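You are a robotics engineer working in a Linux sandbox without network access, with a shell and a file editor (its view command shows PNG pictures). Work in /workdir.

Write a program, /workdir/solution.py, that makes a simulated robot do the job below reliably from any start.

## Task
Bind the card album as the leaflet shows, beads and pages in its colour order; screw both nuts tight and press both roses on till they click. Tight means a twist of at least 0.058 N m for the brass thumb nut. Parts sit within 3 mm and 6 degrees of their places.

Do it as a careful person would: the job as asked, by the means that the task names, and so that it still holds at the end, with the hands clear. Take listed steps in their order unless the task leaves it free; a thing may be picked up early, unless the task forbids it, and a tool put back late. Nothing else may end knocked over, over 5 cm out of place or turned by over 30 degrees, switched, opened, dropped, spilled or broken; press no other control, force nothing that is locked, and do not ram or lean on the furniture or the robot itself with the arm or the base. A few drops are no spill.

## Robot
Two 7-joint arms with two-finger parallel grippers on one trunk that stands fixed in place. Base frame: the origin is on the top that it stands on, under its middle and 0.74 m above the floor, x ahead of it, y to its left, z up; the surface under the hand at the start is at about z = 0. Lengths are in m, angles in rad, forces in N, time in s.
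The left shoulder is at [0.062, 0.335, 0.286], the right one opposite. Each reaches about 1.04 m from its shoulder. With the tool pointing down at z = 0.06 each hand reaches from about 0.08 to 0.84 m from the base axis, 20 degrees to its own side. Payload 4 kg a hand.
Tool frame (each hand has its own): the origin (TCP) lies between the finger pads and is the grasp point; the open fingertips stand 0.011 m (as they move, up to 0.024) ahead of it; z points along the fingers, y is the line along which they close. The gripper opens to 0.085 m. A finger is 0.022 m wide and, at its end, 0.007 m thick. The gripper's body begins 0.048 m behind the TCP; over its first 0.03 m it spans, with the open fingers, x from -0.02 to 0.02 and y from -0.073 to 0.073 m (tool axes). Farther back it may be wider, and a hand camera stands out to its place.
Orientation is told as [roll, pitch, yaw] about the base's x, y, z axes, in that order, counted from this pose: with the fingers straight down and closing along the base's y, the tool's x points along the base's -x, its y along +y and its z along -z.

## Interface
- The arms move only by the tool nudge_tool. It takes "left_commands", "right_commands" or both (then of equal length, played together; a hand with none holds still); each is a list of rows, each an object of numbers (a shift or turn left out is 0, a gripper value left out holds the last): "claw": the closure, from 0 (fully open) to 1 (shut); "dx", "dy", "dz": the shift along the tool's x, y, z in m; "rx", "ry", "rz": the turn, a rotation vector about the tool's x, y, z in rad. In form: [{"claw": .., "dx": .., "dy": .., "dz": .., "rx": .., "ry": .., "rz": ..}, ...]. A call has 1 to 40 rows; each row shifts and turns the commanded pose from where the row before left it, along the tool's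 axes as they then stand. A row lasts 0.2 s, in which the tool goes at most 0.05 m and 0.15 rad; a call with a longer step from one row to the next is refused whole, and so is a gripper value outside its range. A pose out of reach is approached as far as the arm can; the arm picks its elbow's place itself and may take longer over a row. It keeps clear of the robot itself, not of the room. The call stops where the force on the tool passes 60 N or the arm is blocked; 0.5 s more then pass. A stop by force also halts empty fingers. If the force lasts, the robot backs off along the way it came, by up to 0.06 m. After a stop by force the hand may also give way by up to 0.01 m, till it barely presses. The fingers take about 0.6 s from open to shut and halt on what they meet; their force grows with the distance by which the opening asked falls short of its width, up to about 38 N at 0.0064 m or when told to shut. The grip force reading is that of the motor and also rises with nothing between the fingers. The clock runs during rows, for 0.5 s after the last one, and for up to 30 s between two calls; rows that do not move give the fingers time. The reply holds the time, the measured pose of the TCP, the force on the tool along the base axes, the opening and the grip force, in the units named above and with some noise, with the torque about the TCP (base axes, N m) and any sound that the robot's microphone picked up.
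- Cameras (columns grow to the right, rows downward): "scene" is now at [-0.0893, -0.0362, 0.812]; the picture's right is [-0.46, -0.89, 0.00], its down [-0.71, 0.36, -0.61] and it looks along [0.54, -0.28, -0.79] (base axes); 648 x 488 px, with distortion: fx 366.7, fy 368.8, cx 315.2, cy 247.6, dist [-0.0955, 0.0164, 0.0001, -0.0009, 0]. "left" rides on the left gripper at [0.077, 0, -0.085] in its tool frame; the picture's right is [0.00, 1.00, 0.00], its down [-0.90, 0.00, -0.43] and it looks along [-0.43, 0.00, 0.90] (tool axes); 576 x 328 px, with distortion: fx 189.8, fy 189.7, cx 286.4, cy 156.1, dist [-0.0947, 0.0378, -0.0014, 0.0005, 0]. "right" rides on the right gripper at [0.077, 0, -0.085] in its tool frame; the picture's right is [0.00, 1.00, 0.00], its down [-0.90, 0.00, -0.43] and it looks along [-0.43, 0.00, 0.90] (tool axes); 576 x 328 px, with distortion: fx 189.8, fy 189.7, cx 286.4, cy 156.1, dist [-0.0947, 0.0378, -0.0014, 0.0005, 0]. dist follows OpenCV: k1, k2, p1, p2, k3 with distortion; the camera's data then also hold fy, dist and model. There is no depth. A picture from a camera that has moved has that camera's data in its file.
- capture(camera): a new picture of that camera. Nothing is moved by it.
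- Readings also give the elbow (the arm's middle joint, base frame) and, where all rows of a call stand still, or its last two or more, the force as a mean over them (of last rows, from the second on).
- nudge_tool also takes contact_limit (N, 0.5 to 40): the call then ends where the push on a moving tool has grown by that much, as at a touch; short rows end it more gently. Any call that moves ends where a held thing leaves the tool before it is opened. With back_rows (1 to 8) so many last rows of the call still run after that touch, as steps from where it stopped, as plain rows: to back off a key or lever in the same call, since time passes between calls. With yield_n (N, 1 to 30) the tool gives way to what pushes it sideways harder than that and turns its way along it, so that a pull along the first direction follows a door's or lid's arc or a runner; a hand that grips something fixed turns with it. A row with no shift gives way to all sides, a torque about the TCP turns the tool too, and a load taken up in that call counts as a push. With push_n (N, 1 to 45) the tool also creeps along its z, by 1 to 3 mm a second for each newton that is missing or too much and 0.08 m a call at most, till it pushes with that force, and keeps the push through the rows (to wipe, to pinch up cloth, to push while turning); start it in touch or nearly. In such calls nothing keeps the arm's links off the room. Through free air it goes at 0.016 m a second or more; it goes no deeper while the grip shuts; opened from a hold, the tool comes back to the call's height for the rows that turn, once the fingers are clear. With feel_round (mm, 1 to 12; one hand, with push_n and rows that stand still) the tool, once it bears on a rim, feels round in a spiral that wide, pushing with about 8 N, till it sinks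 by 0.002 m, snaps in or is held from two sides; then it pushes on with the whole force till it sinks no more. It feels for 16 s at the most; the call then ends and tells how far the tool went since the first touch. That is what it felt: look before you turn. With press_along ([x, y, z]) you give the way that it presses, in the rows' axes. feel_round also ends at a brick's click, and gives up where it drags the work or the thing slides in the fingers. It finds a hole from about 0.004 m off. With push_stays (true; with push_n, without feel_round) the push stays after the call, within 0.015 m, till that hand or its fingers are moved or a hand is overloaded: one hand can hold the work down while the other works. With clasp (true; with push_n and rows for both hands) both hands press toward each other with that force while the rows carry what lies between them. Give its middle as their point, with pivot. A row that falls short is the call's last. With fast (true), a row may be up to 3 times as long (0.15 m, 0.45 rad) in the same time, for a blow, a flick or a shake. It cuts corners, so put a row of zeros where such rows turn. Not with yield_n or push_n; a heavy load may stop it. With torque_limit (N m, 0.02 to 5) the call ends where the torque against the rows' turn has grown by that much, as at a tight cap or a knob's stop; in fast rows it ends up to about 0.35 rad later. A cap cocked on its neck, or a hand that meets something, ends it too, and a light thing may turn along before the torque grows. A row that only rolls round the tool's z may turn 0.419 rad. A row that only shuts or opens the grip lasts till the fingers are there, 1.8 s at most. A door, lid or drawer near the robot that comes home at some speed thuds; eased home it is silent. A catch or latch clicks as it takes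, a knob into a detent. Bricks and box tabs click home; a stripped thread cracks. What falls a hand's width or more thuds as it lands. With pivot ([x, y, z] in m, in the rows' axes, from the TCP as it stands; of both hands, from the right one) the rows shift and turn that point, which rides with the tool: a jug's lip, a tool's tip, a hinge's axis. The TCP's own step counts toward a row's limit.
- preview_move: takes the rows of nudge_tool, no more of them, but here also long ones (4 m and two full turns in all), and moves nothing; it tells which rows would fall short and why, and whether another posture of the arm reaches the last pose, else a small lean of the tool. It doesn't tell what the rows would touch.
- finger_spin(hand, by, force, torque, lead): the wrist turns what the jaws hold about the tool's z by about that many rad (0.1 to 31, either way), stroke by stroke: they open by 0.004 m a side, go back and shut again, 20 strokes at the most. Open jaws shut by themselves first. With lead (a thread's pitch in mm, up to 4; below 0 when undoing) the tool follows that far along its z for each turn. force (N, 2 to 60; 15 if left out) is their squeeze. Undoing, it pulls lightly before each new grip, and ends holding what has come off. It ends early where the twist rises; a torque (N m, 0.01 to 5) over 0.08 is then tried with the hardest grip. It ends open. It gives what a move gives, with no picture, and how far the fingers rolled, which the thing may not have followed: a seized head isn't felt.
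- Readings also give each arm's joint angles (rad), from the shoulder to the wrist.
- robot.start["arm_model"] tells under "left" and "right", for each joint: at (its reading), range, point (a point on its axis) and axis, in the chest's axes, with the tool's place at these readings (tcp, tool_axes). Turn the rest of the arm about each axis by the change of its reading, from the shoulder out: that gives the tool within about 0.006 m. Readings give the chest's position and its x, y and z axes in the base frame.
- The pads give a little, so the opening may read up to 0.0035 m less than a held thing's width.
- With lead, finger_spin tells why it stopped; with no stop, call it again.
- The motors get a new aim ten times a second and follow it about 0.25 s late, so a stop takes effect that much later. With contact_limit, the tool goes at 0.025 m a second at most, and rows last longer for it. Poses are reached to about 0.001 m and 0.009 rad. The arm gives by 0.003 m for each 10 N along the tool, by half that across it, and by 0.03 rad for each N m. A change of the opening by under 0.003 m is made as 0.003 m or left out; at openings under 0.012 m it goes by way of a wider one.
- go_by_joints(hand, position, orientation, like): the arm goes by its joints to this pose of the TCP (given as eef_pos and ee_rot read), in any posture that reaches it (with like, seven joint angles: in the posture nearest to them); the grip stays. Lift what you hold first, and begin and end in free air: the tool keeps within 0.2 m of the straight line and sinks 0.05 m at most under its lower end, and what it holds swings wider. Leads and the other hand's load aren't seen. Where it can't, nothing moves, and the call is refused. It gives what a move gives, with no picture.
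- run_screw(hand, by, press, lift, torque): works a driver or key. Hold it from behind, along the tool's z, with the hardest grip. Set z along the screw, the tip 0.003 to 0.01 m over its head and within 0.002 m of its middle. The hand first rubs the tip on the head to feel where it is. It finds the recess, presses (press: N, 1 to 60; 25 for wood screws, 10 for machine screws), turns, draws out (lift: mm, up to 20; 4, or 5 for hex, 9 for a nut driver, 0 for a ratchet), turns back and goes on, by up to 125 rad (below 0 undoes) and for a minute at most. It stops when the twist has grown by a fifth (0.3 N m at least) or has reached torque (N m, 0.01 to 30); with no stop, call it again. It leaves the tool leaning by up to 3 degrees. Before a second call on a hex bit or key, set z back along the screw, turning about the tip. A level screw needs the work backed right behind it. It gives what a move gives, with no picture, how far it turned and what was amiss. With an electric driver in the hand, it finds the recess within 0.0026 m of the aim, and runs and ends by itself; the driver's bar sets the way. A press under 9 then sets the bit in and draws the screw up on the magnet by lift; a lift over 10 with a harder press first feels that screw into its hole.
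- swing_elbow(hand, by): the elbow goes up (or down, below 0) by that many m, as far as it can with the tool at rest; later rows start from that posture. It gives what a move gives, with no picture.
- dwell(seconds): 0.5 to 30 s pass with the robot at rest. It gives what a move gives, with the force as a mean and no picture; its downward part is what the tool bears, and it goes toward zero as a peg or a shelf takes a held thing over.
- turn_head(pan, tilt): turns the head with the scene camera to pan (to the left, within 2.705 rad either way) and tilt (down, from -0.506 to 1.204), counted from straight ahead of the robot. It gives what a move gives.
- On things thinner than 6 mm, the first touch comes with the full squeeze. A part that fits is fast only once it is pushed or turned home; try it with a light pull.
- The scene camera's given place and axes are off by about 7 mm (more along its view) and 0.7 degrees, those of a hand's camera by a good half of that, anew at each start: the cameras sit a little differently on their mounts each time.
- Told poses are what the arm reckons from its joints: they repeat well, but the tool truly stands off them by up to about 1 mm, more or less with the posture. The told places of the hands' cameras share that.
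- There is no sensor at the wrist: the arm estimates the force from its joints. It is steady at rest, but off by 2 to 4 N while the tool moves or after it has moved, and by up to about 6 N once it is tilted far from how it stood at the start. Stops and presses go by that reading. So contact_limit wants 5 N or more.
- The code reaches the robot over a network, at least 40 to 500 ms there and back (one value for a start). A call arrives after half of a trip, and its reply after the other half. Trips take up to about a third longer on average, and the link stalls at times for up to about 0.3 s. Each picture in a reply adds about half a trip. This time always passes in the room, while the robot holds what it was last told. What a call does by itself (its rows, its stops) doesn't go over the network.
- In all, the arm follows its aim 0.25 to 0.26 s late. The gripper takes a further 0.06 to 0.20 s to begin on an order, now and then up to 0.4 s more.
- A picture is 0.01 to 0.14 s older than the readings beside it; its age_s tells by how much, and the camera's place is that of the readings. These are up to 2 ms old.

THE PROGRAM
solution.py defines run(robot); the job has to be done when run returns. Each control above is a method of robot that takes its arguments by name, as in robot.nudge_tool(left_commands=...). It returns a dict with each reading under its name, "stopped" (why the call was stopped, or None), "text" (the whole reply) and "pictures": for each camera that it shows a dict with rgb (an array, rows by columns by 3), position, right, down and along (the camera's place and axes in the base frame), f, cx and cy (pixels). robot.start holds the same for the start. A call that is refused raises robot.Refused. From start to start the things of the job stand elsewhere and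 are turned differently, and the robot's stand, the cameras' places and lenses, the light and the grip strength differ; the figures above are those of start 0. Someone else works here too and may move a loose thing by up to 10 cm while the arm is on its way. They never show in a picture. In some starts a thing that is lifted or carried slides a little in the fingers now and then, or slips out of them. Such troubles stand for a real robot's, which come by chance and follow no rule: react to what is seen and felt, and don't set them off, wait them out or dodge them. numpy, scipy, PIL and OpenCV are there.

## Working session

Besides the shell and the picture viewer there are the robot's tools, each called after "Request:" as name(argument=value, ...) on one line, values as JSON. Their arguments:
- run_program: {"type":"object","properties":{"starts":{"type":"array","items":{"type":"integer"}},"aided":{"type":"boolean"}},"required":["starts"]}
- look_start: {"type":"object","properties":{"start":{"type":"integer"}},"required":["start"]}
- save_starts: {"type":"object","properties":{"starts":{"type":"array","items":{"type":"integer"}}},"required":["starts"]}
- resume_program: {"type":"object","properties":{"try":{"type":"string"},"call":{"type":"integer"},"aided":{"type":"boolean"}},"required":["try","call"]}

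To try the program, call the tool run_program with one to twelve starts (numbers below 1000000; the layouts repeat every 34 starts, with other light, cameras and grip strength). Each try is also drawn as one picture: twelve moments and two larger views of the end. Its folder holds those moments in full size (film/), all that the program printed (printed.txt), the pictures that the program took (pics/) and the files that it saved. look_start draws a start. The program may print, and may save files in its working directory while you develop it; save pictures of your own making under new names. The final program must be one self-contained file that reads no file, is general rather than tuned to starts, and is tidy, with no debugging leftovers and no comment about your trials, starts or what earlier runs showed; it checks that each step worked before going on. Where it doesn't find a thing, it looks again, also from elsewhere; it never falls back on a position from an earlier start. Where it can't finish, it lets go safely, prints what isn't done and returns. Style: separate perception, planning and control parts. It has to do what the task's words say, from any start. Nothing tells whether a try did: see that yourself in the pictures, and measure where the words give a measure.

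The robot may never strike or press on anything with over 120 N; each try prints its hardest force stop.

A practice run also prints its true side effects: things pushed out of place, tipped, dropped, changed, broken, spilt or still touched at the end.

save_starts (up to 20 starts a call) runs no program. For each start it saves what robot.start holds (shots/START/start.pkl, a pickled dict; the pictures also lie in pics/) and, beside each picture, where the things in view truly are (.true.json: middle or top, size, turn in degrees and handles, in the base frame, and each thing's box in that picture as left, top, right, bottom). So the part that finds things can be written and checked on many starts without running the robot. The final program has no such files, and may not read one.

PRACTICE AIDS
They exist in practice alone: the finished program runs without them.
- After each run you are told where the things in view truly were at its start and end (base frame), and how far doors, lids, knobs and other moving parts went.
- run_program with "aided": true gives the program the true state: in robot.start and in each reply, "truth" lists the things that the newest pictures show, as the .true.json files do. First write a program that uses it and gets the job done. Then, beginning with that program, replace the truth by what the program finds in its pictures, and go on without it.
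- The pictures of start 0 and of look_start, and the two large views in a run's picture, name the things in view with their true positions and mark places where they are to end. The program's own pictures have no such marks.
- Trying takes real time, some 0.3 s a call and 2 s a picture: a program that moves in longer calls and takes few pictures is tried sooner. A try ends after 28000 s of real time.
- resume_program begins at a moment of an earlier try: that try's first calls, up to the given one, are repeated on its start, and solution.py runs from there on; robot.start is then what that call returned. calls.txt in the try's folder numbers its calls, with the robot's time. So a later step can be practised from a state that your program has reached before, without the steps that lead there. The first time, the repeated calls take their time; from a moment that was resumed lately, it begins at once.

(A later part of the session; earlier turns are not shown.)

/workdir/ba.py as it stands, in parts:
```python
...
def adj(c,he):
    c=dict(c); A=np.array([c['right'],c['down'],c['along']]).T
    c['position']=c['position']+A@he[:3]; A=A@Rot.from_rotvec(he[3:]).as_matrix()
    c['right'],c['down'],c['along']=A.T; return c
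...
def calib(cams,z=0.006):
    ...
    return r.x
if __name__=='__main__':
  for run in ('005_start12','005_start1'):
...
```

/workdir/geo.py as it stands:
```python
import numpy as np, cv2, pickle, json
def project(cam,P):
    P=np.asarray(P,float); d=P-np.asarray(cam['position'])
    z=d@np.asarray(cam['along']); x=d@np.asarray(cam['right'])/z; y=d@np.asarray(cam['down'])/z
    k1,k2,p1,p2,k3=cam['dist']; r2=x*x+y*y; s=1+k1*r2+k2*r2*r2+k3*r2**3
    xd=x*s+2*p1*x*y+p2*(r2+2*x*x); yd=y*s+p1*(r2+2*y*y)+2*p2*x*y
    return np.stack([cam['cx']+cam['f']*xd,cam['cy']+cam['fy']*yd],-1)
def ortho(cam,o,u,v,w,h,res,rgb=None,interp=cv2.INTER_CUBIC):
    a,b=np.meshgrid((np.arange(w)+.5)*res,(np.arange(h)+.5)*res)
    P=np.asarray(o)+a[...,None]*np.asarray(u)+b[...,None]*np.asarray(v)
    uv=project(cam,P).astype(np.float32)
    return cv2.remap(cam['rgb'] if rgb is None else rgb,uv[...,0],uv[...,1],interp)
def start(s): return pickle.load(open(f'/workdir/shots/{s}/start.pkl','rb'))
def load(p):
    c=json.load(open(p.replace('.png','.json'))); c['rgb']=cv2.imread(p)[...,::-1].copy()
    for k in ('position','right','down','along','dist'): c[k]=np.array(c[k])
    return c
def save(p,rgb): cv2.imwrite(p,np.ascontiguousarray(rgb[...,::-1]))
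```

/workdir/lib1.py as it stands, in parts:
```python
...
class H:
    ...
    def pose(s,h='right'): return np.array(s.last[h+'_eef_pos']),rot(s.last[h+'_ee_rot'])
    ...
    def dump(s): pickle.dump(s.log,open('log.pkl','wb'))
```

View /workdir/v/a.png

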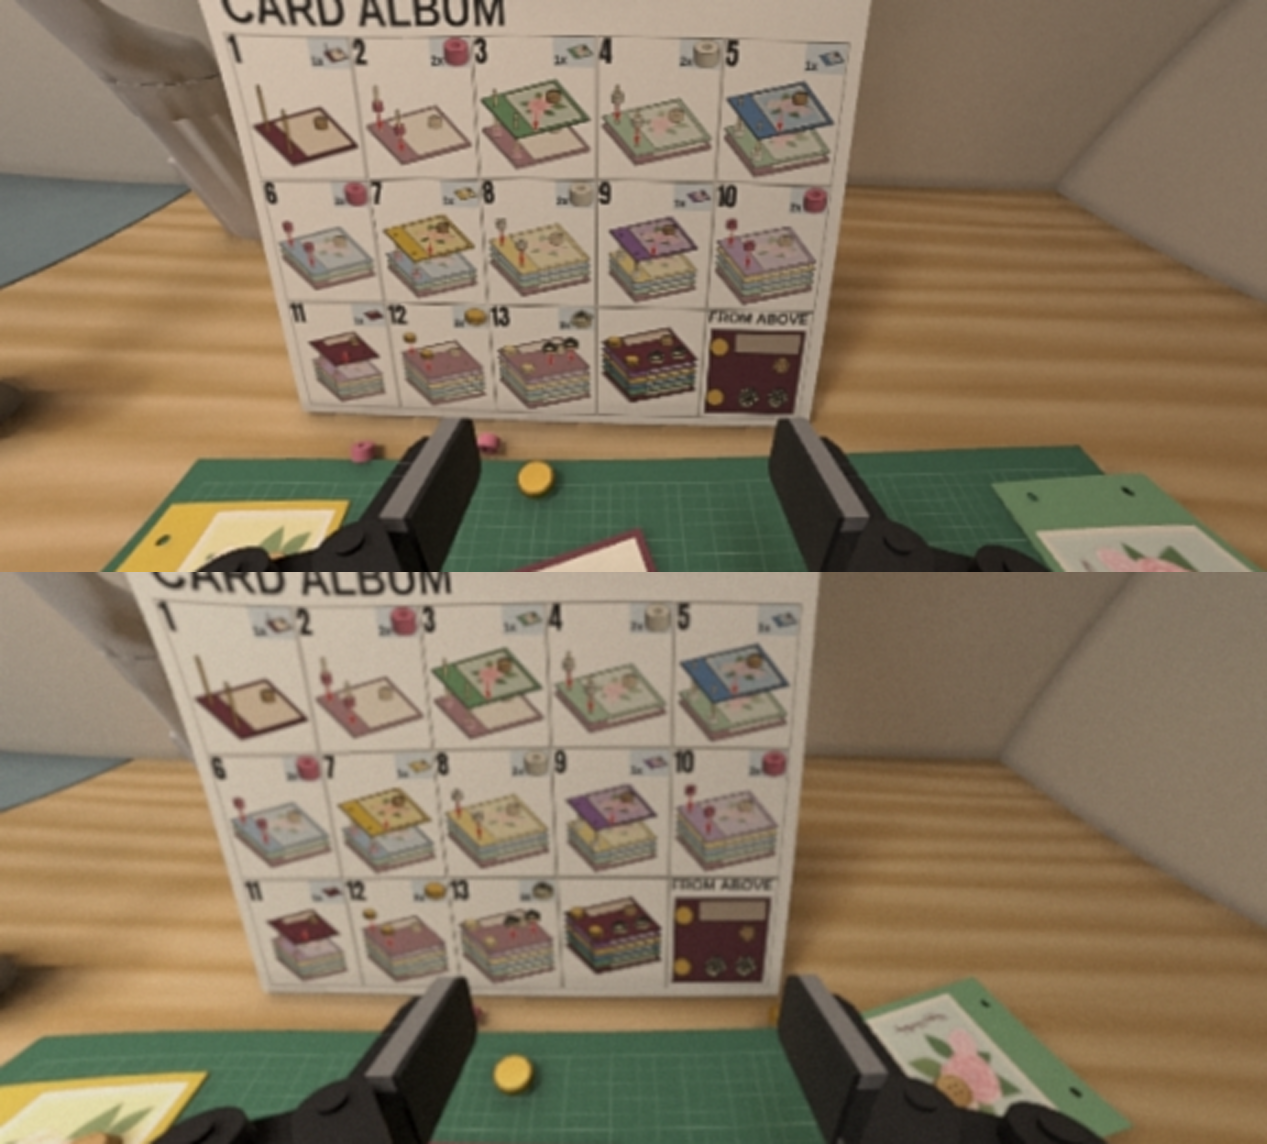

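```bash
cd /workdir; python3 - <<'E'
from geo import *
L=pickle.load(open(f'runs/006_start2/log.pkl','rb'))
ims=[L[i][0]['rgb'] for i in (0,1,2,3,5,6)]
A=np.vstack([np.hstack(ims[i:i+3]) for i in (0,3)])
cr=[]
for s in (2,7,16,31,25):
    L=pickle.load(open(f'runs/006_start{s}/log.pkl','rb'))
    for c,r in L[9:]:
        for t in r.get('truth',[]):
            if 'bead' in t['name'] and t['tilt']>5 and np.linalg.norm(np.array(t['centre'][:2])-c['position'][:2])<0.06:
                u,v=project(c,t['centre']).astype(int); cr.append(cv2.resize(c['rgb'][v-27:v+27,u-27:u+27],None,fx=4,fy=4,interpolation=cv2.INTER_CUBIC))
print(len(cr)); cr=(cr+[cr[0]*0]*8)[:8]
save('v/a.png',np.vstack([A,np.hstack(cr)]))
E
```

```text
10
```

View /workdir/v/a.png

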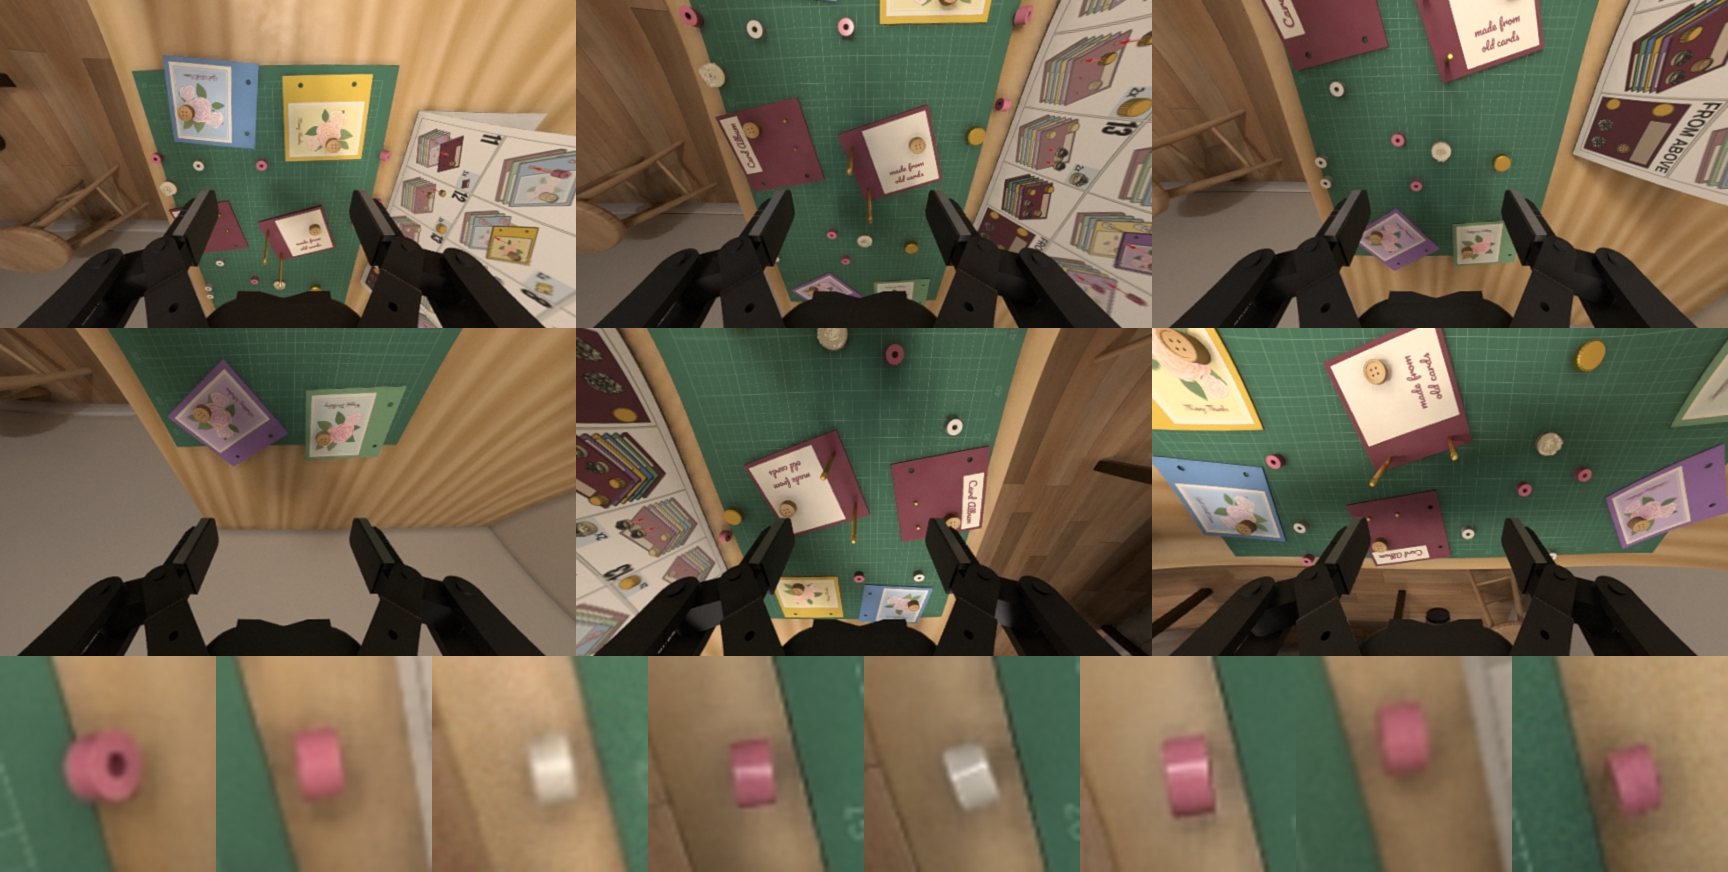

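```bash
cd /workdir; mkdir -p src; cat > src/a_base.py <<'E'
"""Binds the card album with the right arm, in the order that its leaflet shows."""

import itertools
from dataclasses import dataclass, field

import cv2
import numpy as np
from scipy.optimize import least_squares, linear_sum_assignment
from scipy.spatial.transform import Rotation

# ======================================================================================
# Geometry
# ======================================================================================

X, Y, Z = np.eye(3)
TOOL_DOWN = np.diag([-1.0, 1.0, -1.0])


def unit(v):
    return v / np.linalg.norm(v, axis=-1, keepdims=True)


def wrap(angle):
    return (angle + np.pi) % (2 * np.pi) - np.pi


def turn(rotation_vector):
    return cv2.Rodrigues(np.asarray(rotation_vector, float))[0]


def rotation_vector(matrix):
    return Rotation.from_matrix(matrix).as_rotvec()


def turn_onto(a, b):
    """The least rotation that takes the unit vector a to b."""
    axis = np.cross(a, b)
    return turn(axis * np.arctan2(np.linalg.norm(axis), a @ b) / (np.linalg.norm(axis) + 1e-12))


@dataclass(frozen=True)
class Pose:
    """A place p and axes R (as columns)."""

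    p: np.ndarray
    R: np.ndarray = field(default_factory=lambda: np.eye(3))

    @staticmethod
    def level(x, y, z, yaw=0.0):
        return Pose(np.array([x, y, z], float), turn(Z * yaw))

    def __call__(self, points):
        return np.asarray(points) @ self.R.T + self.p

    def __matmul__(self, other):
        return Pose(self(other.p), self.R @ other.R)

    def inverse(self):
        return Pose(-self.R.T @ self.p, self.R.T)

    def shifted(self, shift):
        return Pose(self.p + shift, self.R)

    def at_height(self, z):
        return self.shifted(Z * (z - self.p[2]))

    def adjusted(self, step):
        """Shifted by step[:3] and turned about its own place by step[3:]."""
        return Pose(self.p + step[:3], turn(step[3:]) @ self.R)

    def towards(self, other, share):
        spin = rotation_vector(other.R @ self.R.T)
        return self.adjusted(share * np.r_[other.p - self.p, spin])

    @property
    def yaw(self):
        return np.arctan2(self.R[1, 0], self.R[0, 0])

    @property
    def tilt(self):
        """The angle between its z and the vertical, whichever end is up."""
        return np.arccos(min(1.0, abs(self.R[2, 2])))


def tool_axes(yaw, lean=0.0):
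    """Fingers down, turned by yaw; a positive lean brings the camera's side up."""
    return turn(Z * yaw) @ TOOL_DOWN @ turn(Y * lean)


def ring(radius, centre=(0, 0, 0), count=24):
    angles = np.arange(count) * 2 * np.pi / count
    return np.c_[radius * np.cos(angles), radius * np.sin(angles), np.zeros(count)] + centre


def corners_of(x0, x1, y0, y1, z=0.0):
    return np.array([[x0, y0, z], [x1, y0, z], [x1, y1, z], [x0, y1, z]])


def lattice(*axes):
    return np.stack(np.meshgrid(*axes, indexing="ij"), -1).reshape(-1, len(axes))


def outside_rectangle(local, half):
    """The signed distance of points from a rectangle about the origin."""
    excess = np.abs(local[..., :2]) - half
    return np.linalg.norm(np.maximum(excess, 0), axis=-1) + np.minimum(excess.max(-1), 0)
E
cat > geomeas.py <<'E'
import sys; exec(open('src/a_base.py').read())
from geo import *
import ba
def edges(c,P,T,reach):
    uv=project(c,P); t=unit(project(c,P+1e-4*T)-uv); n=np.c_[t[:,1],-t[:,0]]
    s=np.arange(-reach-1,reach+1.01,.25); g=(uv[:,None]+s[None,:,None]*n[:,None]).astype('f4')
    pr=cv2.remap(c['rgb'].astype('f4'),g[...,0],g[...,1],cv2.INTER_CUBIC)
    d=np.linalg.norm(pr[:,4:]-pr[:,:-4],axis=2); s=s[2:-2]; k=np.clip(d.argmax(1),1,len(s)-2); i=np.arange(len(k))
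    a,b,cc=d[i,k-1],d[i,k],d[i,k+1]; off=s[k]+.25*np.clip(.5*(a-cc)/(a-2*b+cc-1e-6),-1,1)
    return uv+n*off[:,None],n
def rect(x0,x1,y0,y1,n=20):
    C=corners_of(x0,x1,y0,y1); f=np.linspace(.08,.92,n)[:,None]
    return np.vstack([C[i]+f*(C[(i+1)%4]-C[i]) for i in range(4)]),np.vstack([np.tile(unit(C[(i+1)%4]-C[i]),(n,1)) for i in range(4)])
def fit(c,pose,P,T):
    for reach in (5,3,2,1):
        tg,n=edges(c,pose(P),T@pose.R.T,reach)
        r=least_squares(lambda x:np.r_[((project(c,pose.adjusted(x)(P))-tg)*n).sum(1),x[3:5]/.003,x[2]/.001],np.zeros(6),loss='cauchy',f_scale=.3,x_scale=1e-3); pose=pose.adjusted(r.x)
    return pose
if __name__=='__main__':
  acc={}
  for s in (2,7,16,31,33,25):
    L=pickle.load(open(f'runs/006_start{s}/log.pkl','rb')); cams=[l[0] for l in L]
    he=ba.calib([cams[i] for i in (0,1,2,4,5,6)]); np.save(f'runs/006_start{s}/he.npy',he)
    for t in L[0][1]['truth']+L[2][1]['truth']:
        if 'album' not in t['name']: continue
        nm=t['name'] if 'cover' in t['name'] else 'page%d%d'%(t['centre'][0]>.5,t['centre'][1]>-.2)
        for i in (0,1,2,3,4,5,6):
            c=ba.adj(cams[i],he); p=Pose.level(*t['centre'][:2],.01 if 'back' in nm else .0085,np.radians(t['yaw']))
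            uv=project(c,p(corners_of(-.0625,.0625,-.06,.06)))
            if uv[:,1].max()>190 or uv.min()<3 or uv[:,0].max()>570: continue
            p=fit(c,p,*rect(-.0625,.0625,-.06,.06))
            acc.setdefault(nm,[]).append(ortho(c,p([-.07,.07,0]),p.R[:,0],-p.R[:,1],560,560,.00025))
  print({k:len(v) for k,v in acc.items()})
  M={k:np.median(v,0).astype('u1') for k,v in acc.items()}; pickle.dump(M,open('boards.pkl','wb'))
  ims=[M[k] for k in sorted(M)]
  save('v/a.png',np.vstack([np.hstack(ims[:3]),np.hstack(ims[3:])]))
E
python3 geomeas.py
```

```text
413 [   0.518   80.015 -167.237    0.173    9.368   -2.44 ] 0.2539126942551051
203 [ -4.201  16.621 -30.823   9.091   7.971   0.814] 0.16947874349385642
684 [  0.386   1.5   -10.051  -5.994   0.389  -0.654] 0.20861446388107158
183 [  1.134 -34.638  90.661   8.819   0.881   2.481] 0.17094043615752358
601 [  1.033  18.459 -39.659  -0.266  -6.98   -4.338] 0.19384451455072352
586 [-3.984 -2.548 -3.258  1.651 -0.55  -0.632] 0.2756910931120179
{'album back cover': 32, 'page11': 12, 'page00': 10, 'page01': 12, 'page10': 12, 'album front cover': 24}
```

View /workdir/v/a.png

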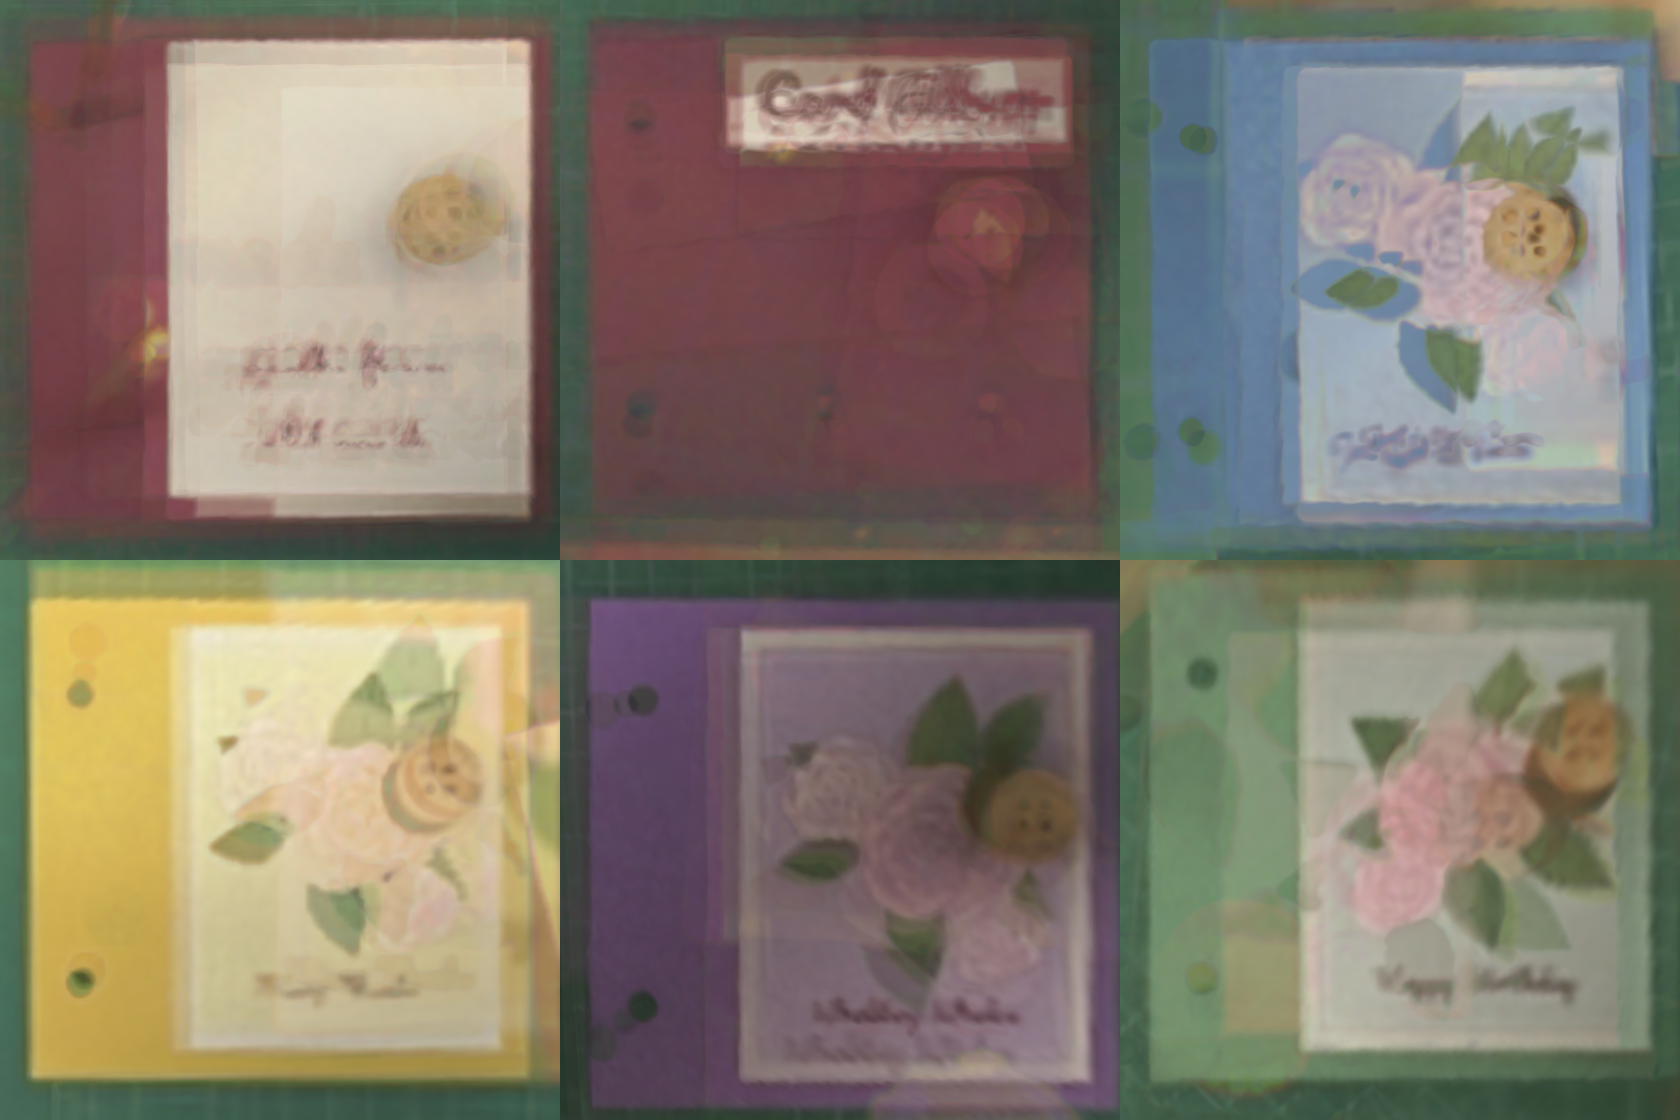

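```bash
cd /workdir; ls; ls src runs; cat src/a_base.py; cat lib1.py; nproc; free -g
```

```text
ba.py
boards.pkl
fitik.py
geo.py
geomeas.py
kin.py
lib0.py
lib1.py
pics
runs
shots
solution.py
src
start0
v
runs:
002_start1
004_start0
005_start1
005_start12
006_start16
006_start2
006_start25
006_start31
006_start33
006_start7

src:
a_base.py
"""Binds the card album with the right arm, in the order that its leaflet shows."""

import itertools
from dataclasses import dataclass, field

import cv2
import numpy as np
from scipy.optimize import least_squares, linear_sum_assignment
from scipy.spatial.transform import Rotation

# ======================================================================================
# Geometry
# ======================================================================================

X, Y, Z = np.eye(3)
TOOL_DOWN = np.diag([-1.0, 1.0, -1.0])


def unit(v):
    return v / np.linalg.norm(v, axis=-1, keepdims=True)


def wrap(angle):
    return (angle + np.pi) % (2 * np.pi) - np.pi


def turn(rotation_vector):
    return cv2.Rodrigues(np.asarray(rotation_vector, float))[0]


def rotation_vector(matrix):
    return Rotation.from_matrix(matrix).as_rotvec()


def turn_onto(a, b):
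    """The least rotation that takes the unit vector a to b."""
    axis = np.cross(a, b)
    return turn(axis * np.arctan2(np.linalg.norm(axis), a @ b) / (np.linalg.norm(axis) + 1e-12))


@dataclass(frozen=True)
class Pose:
    """A place p and axes R (as columns)."""

    p: np.ndarray
    R: np.ndarray = field(default_factory=lambda: np.eye(3))

    @staticmethod
    def level(x, y, z, yaw=0.0):
        return Pose(np.array([x, y, z], float), turn(Z * yaw))

    def __call__(self, points):
        return np.asarray(points) @ self.R.T + self.p

    def __matmul__(self, other):
        return Pose(self(other.p), self.R @ other.R)

    def inverse(self):
        return Pose(-self.R.T @ self.p, self.R.T)

    def shifted(self, shift):
        return Pose(self.p + shift, self.R)

    def at_height(self, z):
        return self.shifted(Z * (z - self.p[2]))

    def adjusted(self, step):
        """Shifted by step[:3] and turned about its own place by step[3:]."""
        return Pose(self.p + step[:3], turn(step[3:]) @ self.R)

    def towards(self, other, share):
        spin = rotation_vector(other.R @ self.R.T)
        return self.adjusted(share * np.r_[other.p - self.p, spin])

    @property
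    def yaw(self):
        return np.arctan2(self.R[1, 0], self.R[0, 0])

    @property
    def tilt(self):
        """The angle between its z and the vertical, whichever end is up."""
        return np.arccos(min(1.0, abs(self.R[2, 2])))


def tool_axes(yaw, lean=0.0):
    """Fingers down, turned by yaw; a positive lean brings the camera's side up."""
    return turn(Z * yaw) @ TOOL_DOWN @ turn(Y * lean)


def ring(radius, centre=(0, 0, 0), count=24):
    angles = np.arange(count) * 2 * np.pi / count
    return np.c_[radius * np.cos(angles), radius * np.sin(angles), np.zeros(count)] + centre


def corners_of(x0, x1, y0, y1, z=0.0):
    return np.array([[x0, y0, z], [x1, y0, z], [x1, y1, z], [x0, y1, z]])


def lattice(*axes):
    return np.stack(np.meshgrid(*axes, indexing="ij"), -1).reshape(-1, len(axes))


def outside_rectangle(local, half):
    """The signed distance of points from a rectangle about the origin."""
    excess = np.abs(local[..., :2]) - half
    return np.linalg.norm(np.maximum(excess, 0), axis=-1) + np.minimum(excess.max(-1), 0)
import numpy as np
from scipy.spatial.transform import Rotation as Rot
def axang(a,t):
    K=np.array([[0,-a[2],a[1]],[a[2],0,-a[0]],[-a[1],a[0],0]])
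    return np.eye(3)+np.sin(t)*K+(1-np.cos(t))*K@K
class Kin:
    def __init__(s,start,hand='right'):
        m=start['arm_model'][hand]; c=np.array(start['chest position']); A=np.array(start['chest axes']).T
        s.at=np.array(m['at']); s.lim=np.array(m['range'])
        s.pt=c+np.array(m['point'])@A.T; s.ax=np.array(m['axis'])@A.T; s.ax/=np.linalg.norm(s.ax,axis=1)[:,None]
        s.tcp=c+A@np.array(m['tcp']); s.R=A@np.array(m['tool_axes']).T
    def fk(s,q):
        R=np.eye(3);t=np.zeros(3);P=[];Ax=[]
        for i in range(7):
            P.append(R@s.pt[i]+t);Ax.append(R@s.ax[i])
            Ri=axang(s.ax[i],q[i]-s.at[i]); t=t+R@(s.pt[i]-Ri@s.pt[i]); R=R@Ri
        return R@s.tcp+t,R@s.R,np.array(P),np.array(Ax)
    def swivel(s,P):
        u=P[5]-P[1];u/=np.linalg.norm(u); up=np.array([0,0,1.])-u[2]*u; up/=np.linalg.norm(up); e=P[3]-P[1]
        return np.arctan2(e@np.cross(u,up),e@up)
    def ik(s,p,R,q,sw=None,it=60):
        q=np.array(q,float)
        for _ in range(it):
            pc,Rc,P,Ax=s.fk(q)
            e=np.r_[p-pc,0.3*Rot.from_matrix(R@Rc.T).as_rotvec()]
            J=np.vstack([np.cross(Ax,pc-P).T,0.3*Ax.T])
            if sw is not None:
                s0=s.swivel(P); g=np.zeros(7)
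                for i in range(4):
                    Q=P.copy(); Q[i+1:]+=1e-4*np.cross(Ax[i],P[i+1:]-P[i]); g[i]=(s.swivel(Q)-s0)/1e-4
                J=np.vstack([J,0.1*g]); e=np.r_[e,0.1*(sw-s0)]
            if np.abs(e).max()<1e-4: break
            d=J.T@np.linalg.solve(J@J.T+1e-4*np.eye(len(e)),e); q+=d*min(1,0.4/np.abs(d).max())
        return q,np.abs(e).max()
import cv2, time, pickle
R0=np.diag([-1.,1,-1])
def rot(rpy): return Rot.from_euler('xyz',rpy).as_matrix()@R0
def rpy(R): return Rot.from_matrix(R@R0).as_euler('xyz')
class H:
    def __init__(s,robot):
        s.r=robot; s.last=robot.start; s.log=[]; s.k=Kin(robot.start); s.cmd={h:s.pose(h) for h in('left','right')}
    def pose(s,h='right'): return np.array(s.last[h+'_eef_pos']),rot(s.last[h+'_ee_rot'])
    def call(s,name,**k):
        t=time.time(); r=getattr(s.r,name)(**k)
        if 'right_eef_pos' in r: s.last=r
        s.rep=r; s.dt=time.time()-t
        return r
    def show(s,name):
        r=s.last; p,R=s.pose(); pc,Rc=s.cmd['right']
        print(name,'t',r.get('t'),r.get('stopped'),r.get('right_eef_pos'),'err',np.round((p-pc)*1e3,1),np.round(Rot.from_matrix(R@Rc.T).as_rotvec()*1e3,0),'F',r.get('right_wrist_force'),r.get('right_wrist_torque'),'w',r.get('right_gripper_width'),r.get('right_gripper_force'),'q',np.round(r.get('right_joint angles'),1),'sw',round(s.k.swivel(s.k.fk(r['right_joint angles'])[2]),2),round(s.dt,1))
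    def move(s,p,R,h='right',claw=None,step=0.045,wait=0,**k):
        p0,Ra=s.cmd[h]; p=np.array(p,float)
        rv=Rot.from_matrix(Ra.T@R).as_rotvec(); f=3 if k.get('fast') else 1
        n=int(max(1,np.ceil(np.linalg.norm(p-p0)/step/f),np.ceil(np.linalg.norm(rv)/0.14/f)))
        rows=[];Rc=Ra
        for i in range(n):
            d=Rc.T@(p-p0)/n
            row=dict(dx=d[0],dy=d[1],dz=d[2],rx=rv[0]/n,ry=rv[1]/n,rz=rv[2]/n)
            row={a:float(b) for a,b in row.items()}
            if claw is not None: row['claw']=claw
            rows.append(row); Rc=Rc@Rot.from_rotvec(rv/n).as_matrix()
        rows+=[{'dx':0.}]*wait
        r=s.call('nudge_tool',**{h+'_commands':rows},**k); s.cmd[h]=(p,R)
        s.show('move%d'%n)
        if r['stopped']: s.cmd[h]=s.pose(h)
        return r
    def go(s,p,R,sw=0.7,q0=(0,1,-0.9,1.3,0.8,1.2,1.0)):
        q,e=s.k.ik(np.array(p),R,q0,sw); q[6]=(q[6]+np.pi)%(2*np.pi)-np.pi
        try: r=s.call('go_by_joints',hand='right',position=list(map(float,p)),orientation=list(map(float,rpy(R))),like=list(map(float,q)))
        except s.r.Refused as ex: print('refused',ex,q); return
        s.cmd['right']=(np.array(p),R); print(np.round(q,2),e); s.show('go'); return r
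    def cap(s,c='right'):
        r=s.call('capture',camera=c); p=r['pictures'][c]; s.log.append((dict(p),{k:v for k,v in s.last.items() if k not in('pictures',)})); return p
    def dump(s): pickle.dump(s.log,open('log.pkl','wb'))
2
               total        used        free      shared  buff/cache   available
Mem:               3           0           3           0           0           3
Swap:              0           0           0
```

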